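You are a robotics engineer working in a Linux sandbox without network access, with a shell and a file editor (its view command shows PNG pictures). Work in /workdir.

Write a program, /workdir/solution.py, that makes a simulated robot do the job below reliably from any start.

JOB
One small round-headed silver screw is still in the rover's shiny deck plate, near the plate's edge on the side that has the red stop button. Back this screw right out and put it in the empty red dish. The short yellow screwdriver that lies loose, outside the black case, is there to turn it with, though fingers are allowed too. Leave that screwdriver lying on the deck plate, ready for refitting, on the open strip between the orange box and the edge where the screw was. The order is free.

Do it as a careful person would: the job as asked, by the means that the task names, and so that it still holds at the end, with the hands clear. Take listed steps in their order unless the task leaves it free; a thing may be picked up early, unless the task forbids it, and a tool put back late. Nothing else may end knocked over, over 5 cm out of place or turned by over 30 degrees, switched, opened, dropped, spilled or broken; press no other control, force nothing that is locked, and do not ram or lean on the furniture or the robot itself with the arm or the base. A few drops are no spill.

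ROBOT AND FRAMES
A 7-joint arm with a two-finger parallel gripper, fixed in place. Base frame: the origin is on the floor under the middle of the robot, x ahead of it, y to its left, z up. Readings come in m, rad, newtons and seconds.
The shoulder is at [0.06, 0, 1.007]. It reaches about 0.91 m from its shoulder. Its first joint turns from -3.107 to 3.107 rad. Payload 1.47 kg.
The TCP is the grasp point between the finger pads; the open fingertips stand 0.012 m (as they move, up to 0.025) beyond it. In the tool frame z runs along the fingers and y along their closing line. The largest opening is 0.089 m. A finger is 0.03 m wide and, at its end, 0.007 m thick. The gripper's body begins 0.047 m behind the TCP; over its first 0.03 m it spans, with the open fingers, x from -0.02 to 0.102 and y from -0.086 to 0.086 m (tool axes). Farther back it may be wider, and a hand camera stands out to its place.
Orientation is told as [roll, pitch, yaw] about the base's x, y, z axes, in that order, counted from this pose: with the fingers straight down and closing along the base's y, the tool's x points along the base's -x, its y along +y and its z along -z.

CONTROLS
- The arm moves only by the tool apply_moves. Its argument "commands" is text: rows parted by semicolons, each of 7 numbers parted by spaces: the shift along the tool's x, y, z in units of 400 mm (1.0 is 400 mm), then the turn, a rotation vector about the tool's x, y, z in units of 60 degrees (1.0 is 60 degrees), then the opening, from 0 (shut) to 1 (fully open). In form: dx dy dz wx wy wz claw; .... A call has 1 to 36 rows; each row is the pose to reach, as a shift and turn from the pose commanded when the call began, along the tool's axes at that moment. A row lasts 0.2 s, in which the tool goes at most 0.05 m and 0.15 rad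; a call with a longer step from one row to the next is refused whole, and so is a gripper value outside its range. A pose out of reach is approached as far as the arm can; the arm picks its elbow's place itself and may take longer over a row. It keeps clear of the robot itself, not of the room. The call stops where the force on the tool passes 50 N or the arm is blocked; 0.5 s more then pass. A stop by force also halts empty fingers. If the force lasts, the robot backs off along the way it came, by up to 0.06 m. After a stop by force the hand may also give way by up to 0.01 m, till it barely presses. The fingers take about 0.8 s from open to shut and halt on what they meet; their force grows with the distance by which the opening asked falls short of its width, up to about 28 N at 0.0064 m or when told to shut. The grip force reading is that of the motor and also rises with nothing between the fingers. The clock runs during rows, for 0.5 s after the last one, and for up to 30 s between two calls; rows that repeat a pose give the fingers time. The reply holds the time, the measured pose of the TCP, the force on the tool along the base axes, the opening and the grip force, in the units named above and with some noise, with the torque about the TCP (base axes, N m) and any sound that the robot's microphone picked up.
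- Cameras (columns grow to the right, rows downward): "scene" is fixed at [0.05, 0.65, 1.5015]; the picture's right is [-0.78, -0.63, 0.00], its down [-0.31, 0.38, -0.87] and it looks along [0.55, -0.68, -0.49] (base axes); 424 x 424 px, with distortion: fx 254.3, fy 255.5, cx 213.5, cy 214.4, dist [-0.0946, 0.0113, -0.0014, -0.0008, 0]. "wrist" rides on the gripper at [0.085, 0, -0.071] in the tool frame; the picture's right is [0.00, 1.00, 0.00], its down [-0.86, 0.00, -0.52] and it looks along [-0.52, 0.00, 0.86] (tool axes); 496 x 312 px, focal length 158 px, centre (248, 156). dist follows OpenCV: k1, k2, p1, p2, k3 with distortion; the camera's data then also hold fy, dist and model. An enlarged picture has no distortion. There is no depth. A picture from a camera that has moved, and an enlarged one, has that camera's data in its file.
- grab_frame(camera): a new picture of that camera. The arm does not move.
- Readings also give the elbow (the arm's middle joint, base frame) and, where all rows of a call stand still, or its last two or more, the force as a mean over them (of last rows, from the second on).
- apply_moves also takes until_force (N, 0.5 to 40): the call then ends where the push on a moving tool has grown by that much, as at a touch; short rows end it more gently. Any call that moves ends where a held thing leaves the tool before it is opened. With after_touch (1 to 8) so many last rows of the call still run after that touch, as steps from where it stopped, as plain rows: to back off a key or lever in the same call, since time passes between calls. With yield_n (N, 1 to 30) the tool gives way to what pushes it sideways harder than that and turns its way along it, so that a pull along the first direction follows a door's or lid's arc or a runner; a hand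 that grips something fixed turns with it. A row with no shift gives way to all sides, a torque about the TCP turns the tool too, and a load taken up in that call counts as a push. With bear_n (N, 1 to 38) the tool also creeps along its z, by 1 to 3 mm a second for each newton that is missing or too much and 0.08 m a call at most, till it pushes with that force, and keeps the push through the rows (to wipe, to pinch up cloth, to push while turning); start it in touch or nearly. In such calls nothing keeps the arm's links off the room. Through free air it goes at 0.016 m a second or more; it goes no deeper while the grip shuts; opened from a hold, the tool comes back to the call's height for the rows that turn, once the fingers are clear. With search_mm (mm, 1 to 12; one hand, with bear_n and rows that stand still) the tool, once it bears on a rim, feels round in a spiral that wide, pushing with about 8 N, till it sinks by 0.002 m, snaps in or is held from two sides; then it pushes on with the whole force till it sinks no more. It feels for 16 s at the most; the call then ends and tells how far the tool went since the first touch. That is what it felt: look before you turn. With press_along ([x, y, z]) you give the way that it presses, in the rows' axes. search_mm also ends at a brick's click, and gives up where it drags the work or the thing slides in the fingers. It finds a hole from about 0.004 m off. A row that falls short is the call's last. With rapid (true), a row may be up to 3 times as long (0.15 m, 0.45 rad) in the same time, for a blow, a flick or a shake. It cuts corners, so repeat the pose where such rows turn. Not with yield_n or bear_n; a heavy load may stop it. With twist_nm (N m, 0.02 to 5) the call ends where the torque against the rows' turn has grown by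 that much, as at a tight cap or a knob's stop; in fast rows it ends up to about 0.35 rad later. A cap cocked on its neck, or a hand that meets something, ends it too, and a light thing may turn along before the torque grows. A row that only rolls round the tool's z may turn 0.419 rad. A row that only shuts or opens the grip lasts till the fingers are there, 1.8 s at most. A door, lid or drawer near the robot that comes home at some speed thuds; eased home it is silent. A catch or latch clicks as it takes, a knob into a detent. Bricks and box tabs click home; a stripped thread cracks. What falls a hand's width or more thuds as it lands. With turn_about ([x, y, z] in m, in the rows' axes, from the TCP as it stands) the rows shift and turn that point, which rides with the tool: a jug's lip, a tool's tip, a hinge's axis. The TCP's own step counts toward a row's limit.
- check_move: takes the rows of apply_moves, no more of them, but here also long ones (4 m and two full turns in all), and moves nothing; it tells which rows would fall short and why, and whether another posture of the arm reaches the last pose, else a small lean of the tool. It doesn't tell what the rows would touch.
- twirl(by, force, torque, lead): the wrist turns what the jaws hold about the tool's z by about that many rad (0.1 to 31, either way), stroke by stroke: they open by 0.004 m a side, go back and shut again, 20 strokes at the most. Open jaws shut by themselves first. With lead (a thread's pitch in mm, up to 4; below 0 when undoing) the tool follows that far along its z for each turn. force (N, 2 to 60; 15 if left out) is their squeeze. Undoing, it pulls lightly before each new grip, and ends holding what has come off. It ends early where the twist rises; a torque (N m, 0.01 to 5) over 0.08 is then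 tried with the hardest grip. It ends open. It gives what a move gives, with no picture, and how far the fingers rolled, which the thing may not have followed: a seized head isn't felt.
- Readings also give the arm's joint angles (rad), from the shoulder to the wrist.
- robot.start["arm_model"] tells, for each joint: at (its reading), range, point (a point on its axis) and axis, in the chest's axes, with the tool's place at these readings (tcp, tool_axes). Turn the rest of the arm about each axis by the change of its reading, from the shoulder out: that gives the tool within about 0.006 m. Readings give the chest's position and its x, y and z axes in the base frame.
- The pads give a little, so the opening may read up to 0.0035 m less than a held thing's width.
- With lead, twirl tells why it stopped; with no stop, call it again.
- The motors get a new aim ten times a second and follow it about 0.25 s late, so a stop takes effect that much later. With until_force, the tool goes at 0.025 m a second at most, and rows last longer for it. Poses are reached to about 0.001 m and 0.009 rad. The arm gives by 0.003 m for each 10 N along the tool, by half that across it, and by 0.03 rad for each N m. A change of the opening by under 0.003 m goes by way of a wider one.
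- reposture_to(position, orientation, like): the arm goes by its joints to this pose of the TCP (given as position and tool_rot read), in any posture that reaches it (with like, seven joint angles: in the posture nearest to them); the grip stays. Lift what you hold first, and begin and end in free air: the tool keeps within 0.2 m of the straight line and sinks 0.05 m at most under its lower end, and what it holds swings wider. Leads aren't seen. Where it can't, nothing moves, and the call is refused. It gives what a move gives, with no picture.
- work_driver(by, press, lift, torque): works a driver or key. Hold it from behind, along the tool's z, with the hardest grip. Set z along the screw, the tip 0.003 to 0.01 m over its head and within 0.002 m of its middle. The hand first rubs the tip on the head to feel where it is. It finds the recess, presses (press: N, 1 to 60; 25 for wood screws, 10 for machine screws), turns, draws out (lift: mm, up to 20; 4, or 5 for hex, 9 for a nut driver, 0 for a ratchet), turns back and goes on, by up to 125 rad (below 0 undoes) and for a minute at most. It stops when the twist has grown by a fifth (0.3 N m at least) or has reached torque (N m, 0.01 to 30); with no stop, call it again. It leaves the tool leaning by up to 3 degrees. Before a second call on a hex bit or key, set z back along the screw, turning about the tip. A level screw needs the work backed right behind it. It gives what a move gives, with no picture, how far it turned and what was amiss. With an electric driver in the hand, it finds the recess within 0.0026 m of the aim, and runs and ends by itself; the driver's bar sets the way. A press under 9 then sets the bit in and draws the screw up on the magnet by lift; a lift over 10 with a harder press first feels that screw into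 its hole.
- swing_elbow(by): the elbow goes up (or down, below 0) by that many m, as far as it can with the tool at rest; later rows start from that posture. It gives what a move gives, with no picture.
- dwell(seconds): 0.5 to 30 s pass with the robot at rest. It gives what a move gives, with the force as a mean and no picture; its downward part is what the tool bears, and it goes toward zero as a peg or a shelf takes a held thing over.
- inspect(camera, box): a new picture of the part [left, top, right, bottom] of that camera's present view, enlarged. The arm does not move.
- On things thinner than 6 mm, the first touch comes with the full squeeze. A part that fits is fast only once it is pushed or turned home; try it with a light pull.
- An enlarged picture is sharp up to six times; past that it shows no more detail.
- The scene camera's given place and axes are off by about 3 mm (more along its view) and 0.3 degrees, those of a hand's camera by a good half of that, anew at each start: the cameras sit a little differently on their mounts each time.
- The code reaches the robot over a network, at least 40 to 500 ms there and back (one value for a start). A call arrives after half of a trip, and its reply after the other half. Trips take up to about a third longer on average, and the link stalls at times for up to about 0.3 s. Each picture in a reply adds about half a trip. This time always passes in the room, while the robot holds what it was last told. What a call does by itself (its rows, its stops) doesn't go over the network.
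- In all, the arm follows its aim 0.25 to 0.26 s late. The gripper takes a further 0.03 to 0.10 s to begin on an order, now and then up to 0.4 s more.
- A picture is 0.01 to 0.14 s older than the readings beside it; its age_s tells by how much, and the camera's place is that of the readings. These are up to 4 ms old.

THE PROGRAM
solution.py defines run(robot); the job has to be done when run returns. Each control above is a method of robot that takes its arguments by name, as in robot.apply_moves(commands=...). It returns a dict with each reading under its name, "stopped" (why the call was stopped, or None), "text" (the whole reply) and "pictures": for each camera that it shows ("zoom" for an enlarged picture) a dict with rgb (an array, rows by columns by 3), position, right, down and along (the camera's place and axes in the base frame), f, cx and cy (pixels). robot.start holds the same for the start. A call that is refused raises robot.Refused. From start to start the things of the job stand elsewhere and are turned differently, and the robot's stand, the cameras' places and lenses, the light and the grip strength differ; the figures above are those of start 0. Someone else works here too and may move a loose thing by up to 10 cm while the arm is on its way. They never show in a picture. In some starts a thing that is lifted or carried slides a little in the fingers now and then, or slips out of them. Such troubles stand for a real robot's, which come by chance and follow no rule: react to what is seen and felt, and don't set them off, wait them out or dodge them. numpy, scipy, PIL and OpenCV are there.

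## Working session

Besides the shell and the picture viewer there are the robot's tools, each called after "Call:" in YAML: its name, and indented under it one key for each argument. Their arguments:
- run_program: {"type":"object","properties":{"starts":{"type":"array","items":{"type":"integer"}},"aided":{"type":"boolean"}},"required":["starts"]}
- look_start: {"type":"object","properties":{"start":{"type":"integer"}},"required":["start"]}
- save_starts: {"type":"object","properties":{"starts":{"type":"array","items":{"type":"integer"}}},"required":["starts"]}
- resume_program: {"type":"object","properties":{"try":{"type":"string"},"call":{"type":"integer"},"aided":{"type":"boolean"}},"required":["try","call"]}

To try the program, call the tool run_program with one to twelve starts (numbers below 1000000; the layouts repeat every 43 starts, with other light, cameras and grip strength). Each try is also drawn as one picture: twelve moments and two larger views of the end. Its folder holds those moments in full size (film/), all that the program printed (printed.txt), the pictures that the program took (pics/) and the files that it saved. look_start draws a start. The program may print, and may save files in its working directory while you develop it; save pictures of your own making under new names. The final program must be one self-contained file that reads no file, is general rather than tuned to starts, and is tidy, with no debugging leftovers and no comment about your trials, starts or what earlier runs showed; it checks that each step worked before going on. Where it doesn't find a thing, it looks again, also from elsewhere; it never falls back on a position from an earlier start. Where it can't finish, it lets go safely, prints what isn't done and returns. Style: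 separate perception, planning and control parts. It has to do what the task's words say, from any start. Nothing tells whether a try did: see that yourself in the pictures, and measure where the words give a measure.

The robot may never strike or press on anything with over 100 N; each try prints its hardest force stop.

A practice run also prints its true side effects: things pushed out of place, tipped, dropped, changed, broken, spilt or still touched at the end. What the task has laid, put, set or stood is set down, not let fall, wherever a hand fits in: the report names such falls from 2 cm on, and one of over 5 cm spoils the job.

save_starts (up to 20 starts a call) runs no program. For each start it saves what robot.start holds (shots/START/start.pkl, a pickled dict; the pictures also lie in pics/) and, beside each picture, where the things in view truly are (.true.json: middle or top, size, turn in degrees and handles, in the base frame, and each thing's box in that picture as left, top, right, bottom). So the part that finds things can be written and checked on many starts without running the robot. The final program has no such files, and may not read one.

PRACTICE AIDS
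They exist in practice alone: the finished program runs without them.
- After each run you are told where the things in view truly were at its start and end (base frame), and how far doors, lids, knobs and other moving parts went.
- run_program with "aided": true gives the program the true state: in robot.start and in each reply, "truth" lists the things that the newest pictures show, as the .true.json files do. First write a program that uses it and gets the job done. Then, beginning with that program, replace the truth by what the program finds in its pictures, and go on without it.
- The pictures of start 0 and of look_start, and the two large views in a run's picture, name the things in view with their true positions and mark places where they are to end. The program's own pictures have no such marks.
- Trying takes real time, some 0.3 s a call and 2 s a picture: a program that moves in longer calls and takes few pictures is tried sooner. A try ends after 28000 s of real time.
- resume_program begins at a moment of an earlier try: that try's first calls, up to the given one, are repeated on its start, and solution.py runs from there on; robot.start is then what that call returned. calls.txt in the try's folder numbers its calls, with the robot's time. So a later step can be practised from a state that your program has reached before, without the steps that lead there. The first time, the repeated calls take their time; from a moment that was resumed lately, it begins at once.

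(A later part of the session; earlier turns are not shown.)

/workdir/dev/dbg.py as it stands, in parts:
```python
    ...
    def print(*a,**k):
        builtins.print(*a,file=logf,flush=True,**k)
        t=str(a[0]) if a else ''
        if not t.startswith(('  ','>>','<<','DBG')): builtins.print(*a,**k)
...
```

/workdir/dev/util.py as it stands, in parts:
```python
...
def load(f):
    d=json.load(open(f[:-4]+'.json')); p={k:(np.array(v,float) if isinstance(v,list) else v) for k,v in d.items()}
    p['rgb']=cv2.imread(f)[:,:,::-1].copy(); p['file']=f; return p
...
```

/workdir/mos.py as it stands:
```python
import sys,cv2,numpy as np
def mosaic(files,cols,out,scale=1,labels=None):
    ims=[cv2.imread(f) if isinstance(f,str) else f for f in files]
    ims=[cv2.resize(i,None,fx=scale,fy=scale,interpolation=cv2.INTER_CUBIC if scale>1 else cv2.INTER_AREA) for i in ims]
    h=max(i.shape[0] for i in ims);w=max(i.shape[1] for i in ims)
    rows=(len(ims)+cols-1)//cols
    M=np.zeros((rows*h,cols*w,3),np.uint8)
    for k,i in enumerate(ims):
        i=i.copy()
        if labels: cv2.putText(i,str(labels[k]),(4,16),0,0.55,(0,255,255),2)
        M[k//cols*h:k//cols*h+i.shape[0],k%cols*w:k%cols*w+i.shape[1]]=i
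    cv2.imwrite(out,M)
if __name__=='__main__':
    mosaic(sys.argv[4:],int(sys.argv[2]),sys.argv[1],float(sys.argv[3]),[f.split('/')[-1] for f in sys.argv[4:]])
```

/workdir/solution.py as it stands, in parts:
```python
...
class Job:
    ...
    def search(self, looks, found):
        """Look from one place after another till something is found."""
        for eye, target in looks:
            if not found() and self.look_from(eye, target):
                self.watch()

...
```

```bash
cd /workdir && cat > tmp/lint.py <<'E'
import ast,re,sys
src=open('solution.py').read()
t=ast.parse(src)
names={}
for n in ast.walk(t):
    if isinstance(n,(ast.FunctionDef,ast.ClassDef)): names[n.name]=n.lineno
for n in t.body:
    if isinstance(n,ast.Assign):
        for x in ast.walk(n.targets[0]):
            if isinstance(x,ast.Name): names[x.id]=n.lineno
for k,l in names.items():
    if len(re.findall(r'\b'+k+r'\b',src))<2: print('unused',k,l)
for f in ast.walk(t):
    if isinstance(f,ast.FunctionDef):
        st={x.id for x in ast.walk(f) if isinstance(x,ast.Name) and isinstance(x.ctx,ast.Store)}|{a.arg for a in f.args.args}
        ld={x.id for x in ast.walk(f) if isinstance(x,ast.Name) and isinstance(x.ctx,ast.Load)}
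        for u in st-ld-{'_','self','cls'}: print('unused local',f.name,u)
for i,l in enumerate(src.split('\n'),1):
    if len(l)>120: print('long',i,len(l))
    if l!=l.rstrip(): print('trail',i)
print([ (i,l.strip()) for i,l in enumerate(src.split('\n'),1) if re.search(r'\bwhile\b.*:$',l) ])
E
python3 tmp/lint.py; sed -n 90,310p src/p3_plan.py
```

```text
unused DISH_FLOOR 115
long 244 121
[(974, 'while here < len(path) - 1:'), (1466, 'while self.trail and not space.in_the_open(self.arm.q[None])[0]:')]
        return np.minimum(2 * (np.minimum.reduce(exact) - radius), np.minimum.reduce(rough) - radius)

    def gaps(self, at):
        """Free room round each sphere, and between the spheres that could meet each other."""
        room = self.room(at.reshape(-1, 3), np.tile(np.arange(at.shape[1]), len(at))).reshape(len(at), -1)
        a, b = self.pairs
        return room, np.linalg.norm(at[:, a] - at[:, b], axis=-1) - self.radii[a] - self.radii[b]

    def clearance(self, q, bulky_only=False):
        """The least free room in each of the postures q, if asked for without the slim fingertips."""
        room, between = self.gaps(self.kin.carry(np.atleast_2d(q), self.centres, self.link)[0])
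        return np.minimum(room[:, self.bulky | (not bulky_only)].min(1), between.min(1))

    def in_the_open(self, q):
        """In which of the postures q the arm has ample room, with its fingertips well off the table."""
        tips = self.kin.carry(q, self.kin.home.out([FINGER_REACH * EZ]), ON_HAND)[0][:, 0]
        return (self.clearance(q) > 0.035) & (tips[:, 2] > TABLE_Z + 0.2)

    def hand_crowding(self, tool, margin):
        """How badly the hand alone falls short of the margin at this pose."""
        hand = np.flatnonzero(self.link == 6)
        room = self.room(tool.out(self.kin.home.into(self.centres[hand])), hand)
        return (np.maximum(margin[hand] - room, 0) ** 2).sum()

    def repulsion(self, q, margin):
        """Cost of coming nearer than the margin to anything: value, gradient, curvature."""
        at, jacobian = self.kin.carry(q, self.centres, self.link)
        room, between = self.gaps(at)
        margin = np.broadcast_to(margin, room.shape)
        i, s = np.nonzero(room < margin)
        slope = np.stack([self.room(at[i, s] + 1e-4 * e, s) - room[i, s] for e in np.eye(3)], axis=1) / 1e-4
        k, pair = np.nonzero(between < 0.03)
        a, b = self.pairs[:, pair]
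        rows = np.r_[(jacobian(i, s) @ slope[..., None])[..., 0],
                     ((jacobian(k, a) - jacobian(k, b)) @ unit(at[k, a] - at[k, b])[..., None])[..., 0]]
        have, want = np.r_[room[i, s], between[k, pair]], np.r_[margin[i, s], np.full(len(k), 0.03)]
        tight = np.minimum(have - np.minimum(want / 2, 0.015), 0)
        short, rows = have - want + 3 * tight, rows * (1 + 3 * (tight < 0))[:, None]
        who = np.r_[i, k]
        cost, grad, curve = np.zeros(len(q)), np.zeros((len(q), 7)), np.zeros((len(q), 7, 7))
        np.add.at(cost, who, short ** 2)
        np.add.at(grad, who, rows * short[:, None])
        np.add.at(curve, who, rows[:, :, None] * rows[:, None, :])
        return cost, grad, curve

    def near_limits(self, q):
        """Cost of coming near the ends of the joints' ranges: value, gradient, curvature."""
        low, high = self.kin.limits.T
        over = 0.06 * (np.maximum(q - high + 0.35, 0) + np.minimum(q - low - 0.35, 0))
        return (over ** 2).sum(1), 0.06 * over, 0.06 ** 2 * (over != 0)[:, :, None] * np.eye(7)

    def within_limits(self, q):
        return np.clip(q, self.kin.limits[:, 0] + 0.08, self.kin.limits[:, 1] - 0.08)

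    def margins(self, bulky, slim):
        return np.where(self.bulky, bulky, slim)

    def arm_margins(self):
        """Margins for a search in which the pose of the hand is given."""
        return np.where(self.link < 6, 0.035, -1)


@dataclass
class Aims:
    """Points of the tool frame that should be at given places, for each of several variants."""
    points: np.ndarray    # variant, aim, xyz
    targets: np.ndarray   # variant, aim, xyz
    weights: np.ndarray   # aim, matrix that weighs its miss

    @classmethod
    def of(cls, *variants):
        """Each variant is a list of (tool point, target, weight); a weight is a number or a matrix."""
        return cls(np.array([[aim[0] for aim in v] for v in variants], float),
                   np.array([[aim[1] for aim in v] for v in variants], float),
                   np.array([np.dot(np.eye(3), aim[2]) for aim in variants[0]]))

    @classmethod
    def poses(cls, *poses):
        corners = 0.1 * np.r_[np.zeros((1, 3)), np.eye(3)]
        return cls.of(*[[(c, pose.out(c), 8.0) for c in corners] for pose in poses])


@dataclass
class Posture:
    q: np.ndarray
    variant: int
    cost: float


def likely_postures(kin, toward, count, rng):
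    """Random postures that reach toward a place, to start a search from."""
    bearing = np.arctan2(*(toward - kin.points[0])[1::-1])
    return np.c_[bearing + rng.normal(0, 0.6, count), rng.uniform(-0.6, 1.6, count),
                 rng.normal(0, 0.9, count), rng.uniform(0.5, 2.8, count), rng.uniform(-3, 3, count),
                 rng.uniform(-1.6, 2.6, count), rng.uniform(-3, 3, count)]


def improve(space, aims, q, variant, anchor, stay, margin, rounds):
    """Damped Gauss-Newton steps that bring the postures q to their variants of the aims.

    They stay near the anchor and keep the margin, if one is given. Returns postures and costs.
    """
    kin, q = space.kin, np.array(q)
    points, targets = kin.home.out(aims.points)[variant], aims.targets[variant]
    on_hand = np.repeat(ON_HAND, points.shape[1])

    def weigh(q):
        at, jacobian = kin.carry(q, points, on_hand)
        miss = (aims.weights @ (at - targets)[..., None]).reshape(len(q), -1)
        J = jacobian(np.arange(len(q))[:, None], np.arange(len(on_hand))[None])
        J = (aims.weights @ J.swapaxes(2, 3)).reshape(len(q), -1, 7)
        terms = [((miss ** 2).sum(1), (miss[:, None] @ J)[:, 0], J.swapaxes(1, 2) @ J),
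                 (stay ** 2 * ((q - anchor) ** 2).sum(1), stay ** 2 * (q - anchor), stay ** 2 * np.eye(7)),
                 space.near_limits(q)]
        if margin is not None:
            terms.append(space.repulsion(q, margin))
        return [sum(part) for part in zip(*terms)]

    damping, state = np.full(len(q), 0.02), weigh(q)
    for _ in range(rounds):
        step = -np.linalg.solve(state[2] + damping[:, None, None] * np.eye(7), state[1][..., None])[..., 0]
        if np.abs(step).max() < 0.002:
            break
        trial = space.within_limits(q + step / np.maximum(1, np.abs(step).max(1, keepdims=True) / 0.5))
        tried = weigh(trial)
        better = tried[0] < state[0]
        for kept, new in zip([q, *state], [trial, *tried]):
            kept[better] = new[better]
        damping = np.maximum(damping * np.where(better, 0.35, 5.0), 1e-6)
    return q, state[0]


def find_postures(space, aims, now, margin, seeds, stay=0.004):
    """Postures that meet the aims and keep the margin as well as they can, the best first.

    The search starts from many seeds and drops the worse ones on the way.
    """
    variants = len(aims.points)
    q = np.r_[np.tile(now, (variants, 1)),
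              likely_postures(space.kin, aims.targets[0, 0], seeds, np.random.default_rng(0))]
    q, variant = space.within_limits(q), np.arange(len(q)) % variants
    for rounds, wanted, share in ((20, None, 1.0), (8, margin, 0.5), (12, margin, 0.5), (30, margin, 1.0)):
        q, cost = improve(space, aims, q, variant, now, stay, wanted, rounds)
        best = np.argsort(cost)[:max(int(len(q) * share), 24)]
        q, variant, cost = q[best], variant[best], cost[best]
    found = []
    for posture in map(Posture, q, variant, cost):
        if all(f.variant != posture.variant or np.abs(f.q - posture.q).max() > 0.3 for f in found):
            found.append(posture)
    return found


def adjust(space, aims, q, margin, stay):
    """The posture close to q that best meets the aims and keeps the margin."""
    return improve(space, aims, [q], [0], q, stay, margin, 30)[0][0]


def densely(path, step=0.015):
    """Closely spaced postures on the straight legs between the postures of a path."""
    legs = [np.linspace(a, b, 1 + int(np.ceil(np.abs(b - a).max() / step)))[1:] for a, b in zip(path, path[1:])]
    return np.concatenate([path[:1], *legs])


def free_room(space, postures):
    """The least free room of each sphere (and pair of spheres) over the postures."""
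    return np.concatenate(space.gaps(space.kin.carry(postures, space.centres, space.link)[0]), axis=1).min(0)


def relax_path(space, corners, count):
    """A smooth path that starts out through the corners and is pushed away from the obstacles."""
    run = np.r_[0, np.cumsum(np.linalg.norm(np.diff(corners, axis=0), axis=1) + 1e-6)]
    path = np.stack([np.interp(np.linspace(0, run[-1], count), run, c) for c in corners.T], axis=1)
    inner, taut = count - 2, 0.03
    bend = np.kron(taut * (2 * np.eye(inner) - np.eye(inner, k=1) - np.eye(inner, k=-1)), np.eye(7))

    def weigh(path):
        cost, grad, curve = map(sum, zip(space.repulsion(path[1:-1], 0.045), space.near_limits(path[1:-1])))
        blocks = (np.eye(inner)[:, None, :, None] * curve[:, :, None, :]).reshape(bend.shape)
        return (cost.sum() + taut * (np.diff(path, axis=0) ** 2).sum(),
                (grad - taut * np.diff(path, 2, axis=0)).ravel(), blocks + bend)

    damping, state = 0.01, weigh(path)
    for _ in range(40):
        trial = path.copy()
        trial[1:-1] -= np.linalg.solve(state[2] + damping * np.eye(len(bend)), state[1]).reshape(-1, 7)
        trial[1:-1] = space.within_limits(trial[1:-1])
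        tried = weigh(trial)
        damping *= 0.4 if tried[0] < state[0] else 5.0
        if tried[0] < state[0]:
            settled, path, state = tried[0] > 0.999 * state[0], trial, tried
            if settled:
                break
    return path


def longest_leg(room):
    """The arm keeps to short legs more exactly, so these are used where the room is scant."""
    return np.interp(room.min(), [0.015, 0.035], [0.4, 1.3])


def shorten(space, path):
    """The few postures of a path between which the arm may go straight and keep nearly its room."""
    stops, here = [], 0
    while here < len(path) - 1:
        ahead = here + 1
        for far in range(len(path) - 1, here + 1, -1):
            room = free_room(space, path[here:far + 1])
            if np.abs(path[far] - path[here]).max() > longest_leg(room):
                continue
            way = densely(path[[here, far]], 0.03)
            heights = space.kin.carry(way, space.kin.home.p[None], ON_HAND)[0][:, 0, 2]
            if (heights.min() > min(heights[0], heights[-1]) - 0.03
                    and (free_room(space, way) >= np.minimum(room - 0.002, 0.028)).all()):
                ahead = far
                break
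        stops.append(path[ahead])
        here = ahead
    return stops


def back_out(space, q, tries=24):
```

Call:
run_program:
  starts: [20,21,22,23,24,25]

```text
start 20: the program ran to its end; ended at 173 s after 105 calls; force stops 0; side effects: none; picture: runs/028_start20/film.png
truly, at the start (base frame, m): red parts dish middle [0.539, 0.097, 0.767], turned -89.0 degrees; short cross screwdriver middle [0.365, 0.158, 0.76], turned -169.0 degrees; rover deck top [0.666, 0.031, 1.068], turned -90.0 degrees; red stop button middle [0.652, -0.071, 1.138], slid to 0.0 (shut 0.0, open 0.006); rear port wheel middle [0.419, -0.147, 0.878], turned to -4.7 degrees (shut 0.0, open 360.0); helix antenna middle [0.695, 0.082, 1.324], turned -90.0 degrees
truly, at the end (base frame, m): deck screw middle [0.499, 0.09, 0.758], turned -57.0 degrees; red parts dish middle [0.539, 0.097, 0.767], turned -89.0 degrees; short cross screwdriver middle [0.644, 0.064, 1.078], turned 90.0 degrees; rover deck top [0.666, 0.032, 1.068], turned -90.0 degrees; red stop button middle [0.652, -0.071, 1.138], slid to 0.0 (shut 0.0, open 0.006); helix antenna middle [0.695, 0.083, 1.324], turned -90.0 degrees; black cable loop middle [0.822, 0.064, 1.184], slid to -0.0 (shut 0.0, open 0.018); orange box lid middle [0.838, -0.015, 1.187], turned to 5.8 degrees (shut 6.0, open 118.0); camera wing knob middle [0.781, 0.172, 1.236], turned to -0.0 degrees (shut -90.0, open 0.0); battery pack middle [0.85, -0.025, 1.108], turned -90.0 degrees; rover middle [0.773, 0.051, 1.053], turned -90.0 degrees; camera head middle [0.821, 0.22, 1.228], turned to -0.0 degrees (shut 0.0, open 50.0); whip aerial middle [0.926, 0.145, 1.304], turned -90.0 degrees; rear port wheel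 middle [0.419, -0.147, 0.878], turned to -4.5 degrees (shut 0.0, open 360.0); helix antenna middle [0.97, 0.093, 1.337], turned -90.0 degrees
truly, parts that move: red stop button slides from 0 (shut) to 6 (open) mm: 0 at the start, 0 to 0 on the way, 0 at the end; rear port wheel turns from 0 (shut) to 360 (open) degrees: -4.7 at the start, -4.7 to -4.5 on the way, -4.5 at the end; orange box lid turns from 6 (shut) to 118 (open) degrees: 5.8 at the start, 5.8 to 5.8 on the way, 5.8 at the end; black cable loop slides from 0 (shut) to 18 (open) mm: -0 at the start, -0 to -0 on the way, -0 at the end; camera head turns from 0 (shut) to 50 (open) degrees: -0 at the start, -0 to -0 on the way, -0 at the end; battery isolator knob turns from 0 (shut) to 90 (open) degrees: 90 at the start, 90 to 90 on the way, 90 at the end; front port wheel turns from 0 (shut) to 360 (open) degrees: 2.3 at the start, 2.3 to 2.6 on the way, 2.6 at the end; camera wing knob turns from -90 (shut) to 0 (open) degrees: -0 at the start, -0 to -0 on the way, -0 at the end

start 21: the program ran to its end; ended at 120 s after 85 calls; force stops 0; side effects: none; picture: runs/028_start21/film.png
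truly, at the start (base frame, m): red parts dish middle [0.267, 0.504, 0.767], turned -3.0 degrees; short cross screwdriver middle [0.262, 0.382, 0.76], turned 17.0 degrees; rover deck top [0.269, 0.716, 1.068], turned 0.0 degrees
truly, at the end (base frame, m): deck screw middle [0.196, 0.665, 1.073], turned 0.0 degrees; red parts dish middle [0.267, 0.504, 0.767], turned -3.0 degrees; short cross screwdriver middle [0.241, 0.7, 1.078], turned 0.0 degrees; rover deck top [0.269, 0.716, 1.068], turned 0.0 degrees; red stop button middle [0.371, 0.702, 1.138], slid to 0.0 (shut 0.0, open 0.006); helix antenna middle [0.217, 0.745, 1.324], turned 0.0 degrees; black cable loop middle [0.236, 0.872, 1.184], slid to -0.0 (shut 0.0, open 0.018); orange box lid middle [0.316, 0.888, 1.187], turned to 5.8 degrees (shut 6.0, open 118.0); camera wing knob middle [0.129, 0.831, 1.236], turned to -0.0 degrees (shut -90.0, open 0.0); battery pack middle [0.326, 0.9, 1.108], turned 0.0 degrees; rover middle [0.249, 0.823, 1.053], turned 0.0 degrees; battery isolator knob middle [0.466, 0.859, 1.027], turned to 90.0 degrees (shut 0.0, open 90.0); camera head middle [0.081, 0.871, 1.228], turned to -0.0 degrees (shut 0.0, open 50.0); rear port wheel middle [0.447, 0.469, 0.878], turned to -4.7 degrees (shut 0.0, open 360.0); whip aerial middle [0.156, 0.976, 1.304], turned 0.0 degrees
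truly, parts that move: red stop button slides from 0 (shut) to 6 (open) mm: 0 at the start, 0 to 0 on the way, 0 at the end; camera wing knob turns from -90 (shut) to 0 (open) degrees: -0 at the start, -0 to -0 on the way, -0 at the end; black cable loop slides from 0 (shut) to 18 (open) mm: -0 at the start, -0 to -0 on the way, -0 at the end; camera head turns from 0 (shut) to 50 (open) degrees: -0 at the start, -0 to -0 on the way, -0 at the end; front port wheel turns from 0 (shut) to 360 (open) degrees: 2.3 at the start, 2.3 to 2.3 on the way, 2.3 at the end; orange box lid turns from 6 (shut) to 118 (open) degrees: 5.8 at the start, 5.8 to 5.8 on the way, 5.8 at the end; rear port wheel turns from 0 (shut) to 360 (open) degrees: -4.7 at the start, -4.7 to -4.7 on the way, -4.7 at the end; battery isolator knob turns from 0 (shut) to 90 (open) degrees: 90 at the start, 90 to 90 on the way, 90 at the end
Not done: the screw is not in the dish (there is no clear way for the arm).

start 22: the program ran to its end; ended at 207 s after 121 calls; force stops 0; side effects: none; picture: runs/028_start22/film.png
truly, at the start (base frame, m): red parts dish middle [0.665, 0.107, 0.767], turned 179.0 degrees; short cross screwdriver middle [0.35, 0.162, 0.76], turned -90.0 degrees; rover deck top [0.667, 0.079, 1.068], turned -90.0 degrees
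truly, at the end (base frame, m): deck screw middle [0.633, 0.088, 0.789], turned 104.0 degrees; red parts dish middle [0.664, 0.109, 0.767], turned 178.0 degrees; short cross screwdriver middle [0.644, 0.111, 1.078], turned 90.0 degrees; rover deck top [0.667, 0.08, 1.067], turned -90.0 degrees; helix antenna middle [0.696, 0.131, 1.324], turned -90.0 degrees; red stop button middle [0.652, -0.022, 1.138], slid to 0.0 (shut 0.0, open 0.006); camera wing knob middle [0.782, 0.22, 1.236], turned to -0.0 degrees (shut -90.0, open 0.0); black cable loop middle [0.822, 0.113, 1.184], slid to -0.0 (shut 0.0, open 0.018); camera head middle [0.822, 0.268, 1.228], turned to -0.0 degrees (shut 0.0, open 50.0); orange box lid middle [0.838, 0.033, 1.187], turned to 5.8 degrees (shut 6.0, open 118.0); battery pack middle [0.85, 0.023, 1.107], turned -90.0 degrees; rover middle [0.774, 0.099, 1.053], turned -90.0 degrees; whip aerial middle [0.927, 0.193, 1.304], turned -90.0 degrees; helix antenna middle [0.971, 0.141, 1.337], turned -90.0 degrees; front port wheel middle [0.469, 0.369, 0.878], turned to 2.6 degrees (shut 0.0, open 360.0)
truly, parts that move: red stop button slides from 0 (shut) to 6 (open) mm: 0 at the start, 0 to 0 on the way, 0 at the end; orange box lid turns from 6 (shut) to 118 (open) degrees: 5.8 at the start, 5.8 to 5.8 on the way, 5.8 at the end; black cable loop slides from 0 (shut) to 18 (open) mm: -0 at the start, -0 to -0 on the way, -0 at the end; camera wing knob turns from -90 (shut) to 0 (open) degrees: -0 at the start, -0 to -0 on the way, -0 at the end; camera head turns from 0 (shut) to 50 (open) degrees: -0 at the start, -0 to -0 on the way, -0 at the end; rear port wheel turns from 0 (shut) to 360 (open) degrees: -2.9 at the start, -2.9 to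 -2.6 on the way, -2.6 at the end; battery isolator knob turns from 0 (shut) to 90 (open) degrees: 90 at the start, 90 to 90 on the way, 90 at the end; front port wheel turns from 0 (shut) to 360 (open) degrees: 2.2 at the start, 2.2 to 2.6 on the way, 2.6 at the end

start 23: the program ran to its end; ended at 304 s after 160 calls; force stops 0; side effects: none; picture: runs/028_start23/film.png
truly, at the start (base frame, m): red parts dish middle [0.474, 0.058, 0.767], turned -147.0 degrees; short cross screwdriver middle [0.339, 0.15, 0.76], turned -79.0 degrees; rover deck top [0.666, 0.081, 1.068], turned -90.0 degrees; red stop button middle [0.652, -0.021, 1.138], slid to 0.0 (shut 0.0, open 0.006); helix antenna middle [0.695, 0.132, 1.324], turned -90.0 degrees
truly, at the end (base frame, m): deck screw middle [0.452, 0.092, 0.758], turned -126.0 degrees; red parts dish middle [0.474, 0.058, 0.767], turned -147.0 degrees; short cross screwdriver middle [0.644, 0.113, 1.078], turned 90.0 degrees; rover deck top [0.666, 0.082, 1.068], turned -90.0 degrees; red stop button middle [0.652, -0.02, 1.138], slid to 0.0 (shut 0.0, open 0.006); helix antenna middle [0.695, 0.133, 1.324], turned -90.0 degrees; black cable loop middle [0.822, 0.115, 1.184], slid to -0.0 (shut 0.0, open 0.018); orange box lid middle [0.838, 0.035, 1.187], turned to 5.8 degrees (shut 6.0, open 118.0); camera wing knob middle [0.781, 0.222, 1.236], turned to -0.0 degrees (shut -90.0, open 0.0); battery pack middle [0.85, 0.025, 1.108], turned -90.0 degrees; camera head middle [0.821, 0.27, 1.228], turned to -0.0 degrees (shut 0.0, open 50.0); rover middle [0.773, 0.101, 1.053], turned -90.0 degrees; whip aerial middle [0.926, 0.195, 1.304], turned -90.0 degrees; helix antenna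 middle [0.97, 0.143, 1.337], turned -90.0 degrees; rear port wheel middle [0.419, -0.097, 0.878], turned to -4.4 degrees (shut 0.0, open 360.0)
truly, parts that move: red stop button slides from 0 (shut) to 6 (open) mm: 0 at the start, 0 to 0 on the way, 0 at the end; orange box lid turns from 6 (shut) to 118 (open) degrees: 5.8 at the start, 5.8 to 5.8 on the way, 5.8 at the end; black cable loop slides from 0 (shut) to 18 (open) mm: -0 at the start, -0 to -0 on the way, -0 at the end; camera wing knob turns from -90 (shut) to 0 (open) degrees: -0 at the start, -0 to -0 on the way, -0 at the end; camera head turns from 0 (shut) to 50 (open) degrees: -0 at the start, -0 to -0 on the way, -0 at the end; rear port wheel turns from 0 (shut) to 360 (open) degrees: -4.7 at the start, -4.7 to -4.4 on the way, -4.4 at the end; battery isolator knob turns from 0 (shut) to 90 (open) degrees: 90 at the start, 90 to 90 on the way, 90 at the end; front port wheel turns from 0 (shut) to 360 (open) degrees: 2.3 at the start, 2.3 to 2.7 on the way, 2.7 at the end

start 24: the program ran to its end; ended at 260 s after 124 calls; force stops 0; side effects: none; picture: runs/028_start24/film.png
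truly, at the start (base frame, m): red parts dish middle [0.582, -0.25, 0.767], turned 28.0 degrees; short cross screwdriver middle [0.452, -0.064, 0.76], turned 50.0 degrees; rover deck top [0.563, -0.38, 1.068], turned -135.0 degrees; helix antenna middle [0.62, -0.364, 1.324], turned -135.0 degrees; red stop button middle [0.48, -0.442, 1.138], slid to 0.0 (shut 0.0, open 0.006)
truly, at the end (base frame, m): deck screw middle [0.561, -0.245, 0.789], turned -111.0 degrees; red parts dish middle [0.584, -0.251, 0.767], turned 28.0 degrees; short cross screwdriver middle [0.569, -0.337, 1.078], turned 46.0 degrees; rover deck top [0.563, -0.38, 1.067], turned -135.0 degrees; helix antenna middle [0.62, -0.364, 1.324], turned -135.0 degrees; red stop button middle [0.481, -0.442, 1.138], slid to 0.0 (shut 0.0, open 0.006); camera wing knob middle [0.744, -0.362, 1.236], turned to -0.0 degrees (shut -90.0, open 0.0); black cable loop middle [0.696, -0.466, 1.184], slid to -0.0 (shut 0.0, open 0.018); orange box lid middle [0.651, -0.534, 1.187], turned to 5.8 degrees (shut 6.0, open 118.0); camera head middle [0.806, -0.356, 1.228], turned to -0.0 degrees (shut 0.0, open 50.0); battery pack middle [0.653, -0.55, 1.107], turned -135.0 degrees; rover middle [0.653, -0.441, 1.053], turned -135.0 degrees; whip aerial middle [0.827, -0.484, 1.304], turned -135.0 degrees; helix antenna middle [0.821, -0.551, 1.337], turned -135.0 degrees; rear port wheel middle [0.262, -0.331, 0.878], turned to -2.9 degrees (shut 0.0, open 360.0); front port wheel middle [0.628, -0.036, 0.878], turned to 2.3 degrees (shut 0.0, open 360.0)
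truly, parts that move: red stop button slides from 0 (shut) to 6 (open) mm: 0 at the start, 0 to 0 on the way, 0 at the end; orange box lid turns from 6 (shut) to 118 (open) degrees: 5.8 at the start, 5.8 to 5.8 on the way, 5.8 at the end; camera head turns from 0 (shut) to 50 (open) degrees: -0 at the start, -0 to -0 on the way, -0 at the end; battery isolator knob turns from 0 (shut) to 90 (open) degrees: 90 at the start, 90 to 90 on the way, 90 at the end; front port wheel turns from 0 (shut) to 360 (open) degrees: 2.1 at the start, 2.1 to 2.3 on the way, 2.3 at the end; rear port wheel turns from 0 (shut) to 360 (open) degrees: -3.2 at the start, -3.2 to -2.9 on the way, -2.9 at the end; camera wing knob turns from -90 (shut) to 0 (open) degrees: -0 at the start, -0 to -0 on the way, -0 at the end; black cable loop slides from 0 (shut) to 18 (open) mm: -0 at the start, -0 to -0 on the way, -0 at the end

start 25: the program ran to its end; ended at 200 s after 115 calls; force stops 0; side effects: none; picture: runs/028_start25/film.png
truly, at the start (base frame, m): red parts dish middle [0.314, -0.254, 0.767], turned 120.0 degrees; short cross screwdriver middle [0.264, -0.125, 0.76], turned -128.0 degrees; rover deck top [0.458, -0.414, 1.068], turned -135.0 degrees; red stop button middle [0.375, -0.476, 1.138], slid to 0.0 (shut 0.0, open 0.006); helix antenna middle [0.515, -0.398, 1.324], turned -135.0 degrees; rear port wheel middle [0.157, -0.365, 0.878], turned to -4.7 degrees (shut 0.0, open 360.0)
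truly, at the end (base frame, m): deck screw middle [0.352, -0.245, 0.758], turned 135.0 degrees; red parts dish middle [0.314, -0.254, 0.767], turned 120.0 degrees; short cross screwdriver middle [0.466, -0.374, 1.078], turned 44.0 degrees; rover deck top [0.458, -0.413, 1.068], turned -135.0 degrees; red stop button middle [0.376, -0.475, 1.138], slid to 0.0 (shut 0.0, open 0.006); helix antenna middle [0.515, -0.397, 1.324], turned -135.0 degrees; orange box lid middle [0.546, -0.567, 1.187], turned to 5.8 degrees (shut 6.0, open 118.0); camera wing knob middle [0.639, -0.395, 1.236], turned to -0.0 degrees (shut -90.0, open 0.0); battery pack middle [0.548, -0.583, 1.108], turned -135.0 degrees; rover middle [0.548, -0.475, 1.053], turned -135.0 degrees; camera head middle [0.701, -0.39, 1.228], turned to -0.0 degrees (shut 0.0, open 50.0); whip aerial middle [0.722, -0.517, 1.304], turned -135.0 degrees; rear port wheel middle [0.157, -0.365, 0.878], turned to -4.5 degrees (shut 0.0, open 360.0); helix antenna middle [0.716, -0.585, 1.337], turned -135.0 degrees
truly, parts that move: red stop button slides from 0 (shut) to 6 (open) mm: 0 at the start, 0 to 0 on the way, 0 at the end; rear port wheel turns from 0 (shut) to 360 (open) degrees: -4.7 at the start, -4.7 to -4.5 on the way, -4.5 at the end; orange box lid turns from 6 (shut) to 118 (open) degrees: 5.8 at the start, 5.8 to 5.8 on the way, 5.8 at the end; camera head turns from 0 (shut) to 50 (open) degrees: -0 at the start, -0 to -0 on the way, -0 at the end; battery isolator knob turns from 0 (shut) to 90 (open) degrees: 90 at the start, 90 to 90 on the way, 90 at the end; front port wheel turns from 0 (shut) to 360 (open) degrees: 2.3 at the start, 2.3 to 2.6 on the way, 2.6 at the end; camera wing knob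 turns from -90 (shut) to 0 (open) degrees: -0 at the start, -0 to -0 on the way, -0 at the end
```

View /workdir/runs/028_start22/film.png

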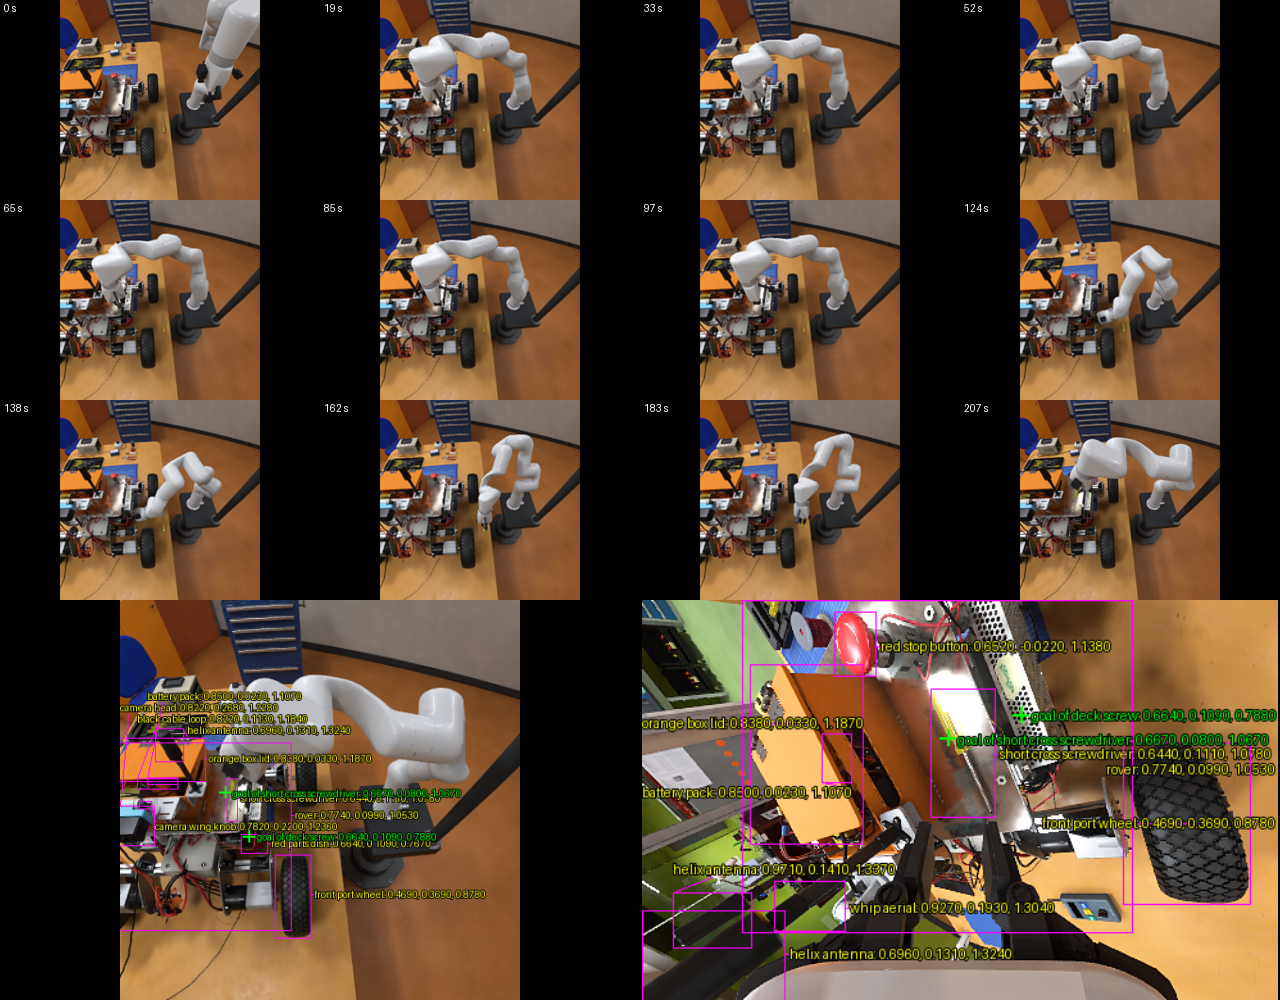

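```bash
cd /workdir && ls runs/028_start22 runs/028_start22/pics runs/028_start22/film | head -120; cat runs/028_start22/calls.txt | cut -c1-150 | sed -n 55,121p
```

```text
runs/028_start22:
calls.txt
film
film.png
pics
printed.txt
solution.py

runs/028_start22/film:
00_0s.png
01_19s.png
02_33s.png
03_52s.png
04_65s.png
05_85s.png
06_97s.png
07_124s.png
08_138s.png
09_162s.png
10_183s.png
11_207s.png

runs/028_start22/pics:
000_scene.json
000_scene.png
000_wrist.json
000_wrist.png
005_zoom.json
005_zoom.png
008_zoom.json
008_zoom.png
012_zoom.json
012_zoom.png
017_zoom.json
017_zoom.png
020_zoom.json
020_zoom.png
073_wrist.json
073_wrist.png
075_wrist.json
075_wrist.png
078_wrist.json
078_wrist.png
080_wrist.json
080_wrist.png
082_wrist.json
082_wrist.png
085_wrist.json
085_wrist.png
087_wrist.json
087_wrist.png
089_wrist.json
089_wrist.png
092_wrist.json
092_wrist.png
094_wrist.json
094_wrist.png
098_wrist.json
098_wrist.png
103_zoom.json
103_zoom.png
111_zoom.json
111_zoom.png
114_wrist.json
114_wrist.png
118_wrist.json
118_wrist.png
121_wrist.json
121_wrist.png
125_wrist.json
125_wrist.png
137_wrist.json
137_wrist.png
148_wrist.json
148_wrist.png
55 111.4 s reposture_to
56 112.6 s reposture_to
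57 112.8 s grab_frame
58 114.8 s reposture_to
59 115.0 s grab_frame
60 116.5 s reposture_to
61 116.7 s grab_frame
62 118.3 s reposture_to
63 118.4 s grab_frame
64 120.9 s dwell
65 121.1 s grab_frame
66 123.6 s reposture_to
67 123.8 s grab_frame
68 125.8 s reposture_to
69 126.0 s grab_frame
70 128.2 s reposture_to
71 128.4 s grab_frame
72 130.4 s reposture_to
73 130.6 s grab_frame
74 133.7 s dwell
75 133.9 s grab_frame
76 136.8 s apply_moves
77 137.6 s apply_moves
78 137.8 s grab_frame
79 140.5 s apply_moves
80 141.6 s apply_moves
81 143.2 s apply_moves
82 144.9 s apply_moves
83 145.1 s inspect
84 150.6 s reposture_to
85 151.8 s reposture_to
86 153.2 s reposture_to
87 155.1 s reposture_to
88 156.2 s dwell
89 156.3 s inspect
90 162.0 s reposture_to
91 162.2 s grab_frame
92 164.1 s apply_moves
93 165.3 s apply_moves
94 166.6 s apply_moves
95 166.8 s grab_frame
96 168.2 s apply_moves
97 169.5 s apply_moves
98 169.7 s grab_frame
99 172.5 s apply_moves
100 174.2 s apply_moves
101 174.4 s grab_frame
102 176.6 s apply_moves
103 182.9 s reposture_to
104 184.4 s reposture_to
105 185.9 s reposture_to
106 187.3 s reposture_to
107 188.7 s reposture_to
108 189.9 s reposture_to
109 191.1 s reposture_to
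110 192.2 s dwell
111 192.4 s grab_frame
112 194.3 s apply_moves
113 197.6 s apply_moves
114 198.4 s apply_moves
115 199.9 s apply_moves
116 201.8 s apply_moves
117 204.2 s reposture_to
118 205.2 s reposture_to
119 206.3 s dwell
120 206.5 s grab_frame
```

```bash
cd /workdir && python3 mos.py tmp/m.png 3 1 runs/028_start22/pics/{082_wrist,087_wrist,094_wrist,098_wrist,103_zoom,111_zoom}.png; ls runs/028_start24/pics | grep png | tr '\n' ' '; cat runs/028_start2[24]/printed.txt
```

```text
000_scene.png 000_wrist.png 005_zoom.png 008_zoom.png 012_zoom.png 020_zoom.png 023_zoom.png 074_wrist.png 077_wrist.png 079_wrist.png 082_wrist.png 084_wrist.png 087_wrist.png 090_wrist.png 096_zoom.png 099_wrist.png 101_wrist.png 103_wrist.png 108_wrist.png 111_wrist.png 114_wrist.png 117_wrist.png 121_wrist.png 124_wrist.png 128_wrist.png 136_wrist.png 145_wrist.png 148_wrist.png 152_wrist.png 
```

View /workdir/tmp/m.png

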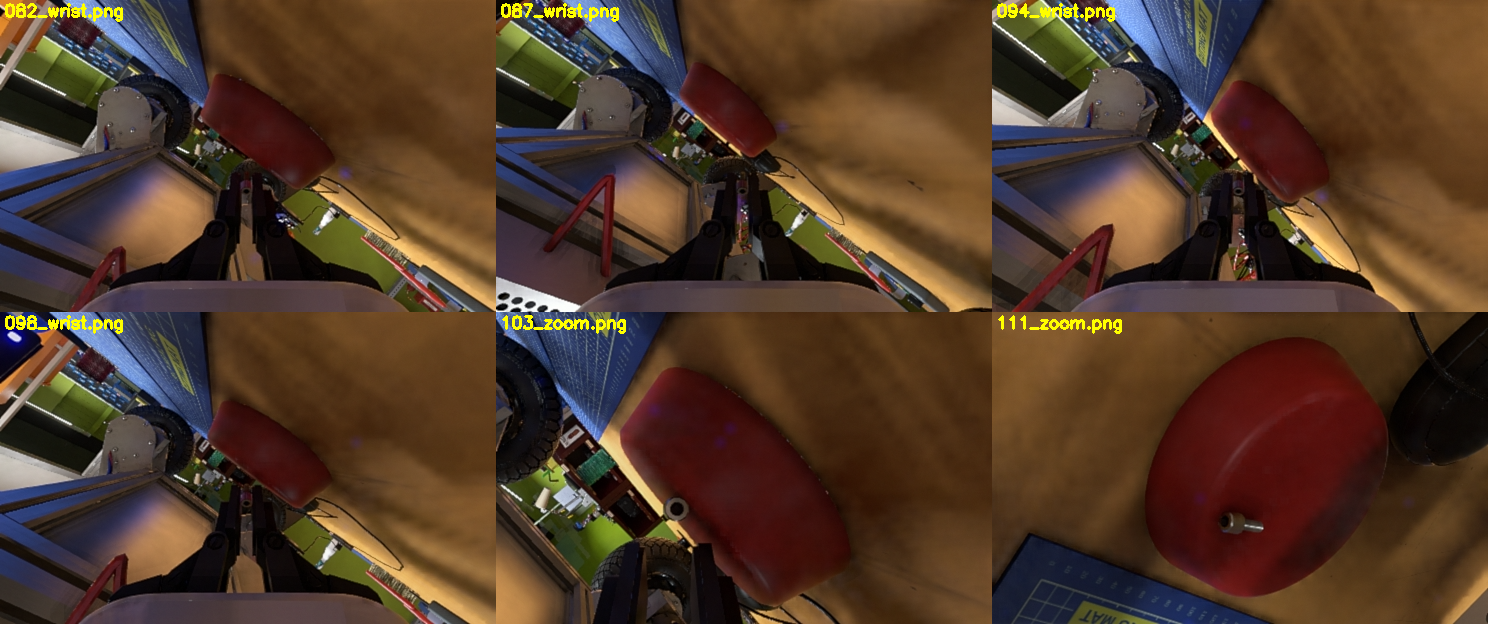

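Call:
save_starts:
  starts: [20,21,22,23,24,25]

```text
shots/20: start.pkl, pics/000_scene.true.json, pics/000_wrist.true.json
shots/21: start.pkl, pics/000_scene.true.json, pics/000_wrist.true.json
shots/22: start.pkl, pics/000_scene.true.json, pics/000_wrist.true.json
shots/23: start.pkl, pics/000_scene.true.json, pics/000_wrist.true.json
shots/24: start.pkl, pics/000_scene.true.json, pics/000_wrist.true.json
shots/25: start.pkl, pics/000_scene.true.json, pics/000_wrist.true.json
```

```bash
cd /workdir && python3 mos.py tmp/m.png 3 1 runs/028_start24/pics/{000_wrist,074_wrist,079_wrist,087_wrist,090_wrist,096_zoom}.png; cat dev/load.py; for s in 20 21 22 24; do python3 - <<E
import json,glob
for f in glob.glob('shots/$s/pics/*.true.json'):
    d=json.load(open(f))
    for t in (d if isinstance(d,list) else d.get('things',d)):
        if 'dish' in t['name']: print($s,t)
E
done
```

```text
import sys,json,pickle,glob,time,os
for _f in ('p1_model','p2_see','p3_plan','p4_control'):
    if os.path.exists(f'/workdir/src/{_f}.py'): exec(compile(open(f'/workdir/src/{_f}.py').read(),_f,'exec'))
np.set_printoptions(precision=4,suppress=True,linewidth=170)
sys.path.insert(0,'/workdir')
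from mos import mosaic
def loadpic(f):
    d=json.load(open(f[:-4]+'.json')); p={k:(np.array(v,float) if isinstance(v,list) else v) for k,v in d.items()}
    p['rgb']=cv2.imread(f)[:,:,::-1].copy(); p['file']=f; return p
def pproj(pic,P):
    d=np.asarray(P,float)-pic['position']; z=d@pic['along']
    return np.stack([pic['cx']+pic['f']*(d@pic['right'])/z, pic['cy']+pic['f']*(d@pic['down'])/z],-1),z
STARTS=[s for s in sorted(int(x) for x in os.listdir('/workdir/shots')) if os.path.exists(f'/workdir/shots/{s}/start.pkl')]
def truth(s):
    th={}
    for c in ('scene','wrist'):
        for t in json.load(open(f'/workdir/shots/{s}/pics/000_{c}.true.json'))['things']: th[t['name']]=t
    d=th['rover deck']; rov=rover_pose(d['top'][0],d['top'][1],np.radians(d['yaw'])); rov.p[2]=d['top'][2]
    D=th['red parts dish']; dish=Pose(np.array(D['centre'])-[0,0,0.0175],np.eye(3))
    S=th['short cross screwdriver']; R=turn(EZ,np.radians(S['yaw'])); drv=Pose(np.array(S['centre'])-0.045*R[:,0],R)
    return pickle.load(open(f'/workdir/shots/{s}/start.pkl','rb')),rov,dish,drv
def hand_at(r):
    P=Pose(np.array(r['position']),Rotation.from_euler('xyz',r['tool_rot']).as_matrix()@FINGERS_DOWN); h=hand_spheres(r['width']); return np.c_[P.out(h[:,:3]),h[:,3]]
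def yaw_of(P): return np.degrees(np.arctan2(P.R[1,0],P.R[0,0]))
def dyaw(a,b): return (yaw_of(a)-yaw_of(b)+180)%360-180
def pic_hand(pic,width=0.02):
    E=Pose(pic['position'],np.stack([pic['right'],pic['down'],pic['along']],1)); R=E.R@EYE.R.T; P=Pose(E.p-R@EYE.p,R); h=hand_spheres(width); return np.c_[P.out(h[:,:3]),h[:,3]]
def view_of(f,width=0.02):
    p=loadpic(f); return View(p,pic_hand(p,width))
20 {'name': 'red parts dish', 'centre': [0.539, 0.097, 0.767], 'size': [0.128, 0.125, 0.035], 'yaw': -89.0, 'tilt': 0, 'foot_top_z': [0.75, 0.785], 'box': [298, 125, 332, 156]}
20 {'name': 'red parts dish', 'centre': [0.539, 0.097, 0.767], 'size': [0.128, 0.125, 0.035], 'yaw': -89.0, 'tilt': 0, 'foot_top_z': [0.75, 0.785], 'box': [226, 264, 249, 290]}
21 {'name': 'red parts dish', 'centre': [0.267, 0.504, 0.767], 'size': [0.128, 0.125, 0.035], 'yaw': -3.0, 'tilt': 0, 'foot_top_z': [0.75, 0.785], 'box': [282, 119, 314, 149]}
21 {'name': 'red parts dish', 'centre': [0.267, 0.504, 0.767], 'size': [0.128, 0.125, 0.035], 'yaw': -3.0, 'tilt': 0, 'foot_top_z': [0.75, 0.785], 'box': [149, 256, 180, 287]}
22 {'name': 'red parts dish', 'centre': [0.665, 0.107, 0.767], 'size': [0.128, 0.125, 0.035], 'yaw': 179.0, 'tilt': 180, 'foot_top_z': [0.75, 0.785], 'box': [208, 174, 233, 195]}
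22 {'name': 'red parts dish', 'centre': [0.665, 0.107, 0.767], 'size': [0.128, 0.125, 0.035], 'yaw': 179.0, 'tilt': 180, 'foot_top_z': [0.75, 0.785], 'box': [128, 248, 156, 268]}
24 {'name': 'red parts dish', 'centre': [0.582, -0.25, 0.767], 'size': [0.128, 0.125, 0.035], 'yaw': 28.0, 'tilt': 180, 'foot_top_z': [0.75, 0.785], 'box': [211, 142, 238, 167]}
24 {'name': 'red parts dish', 'centre': [0.582, -0.25, 0.767], 'size': [0.128, 0.125, 0.035], 'yaw': 28.0, 'tilt': 180, 'foot_top_z': [0.75, 0.785], 'box': [159, 280, 182, 301]}
```

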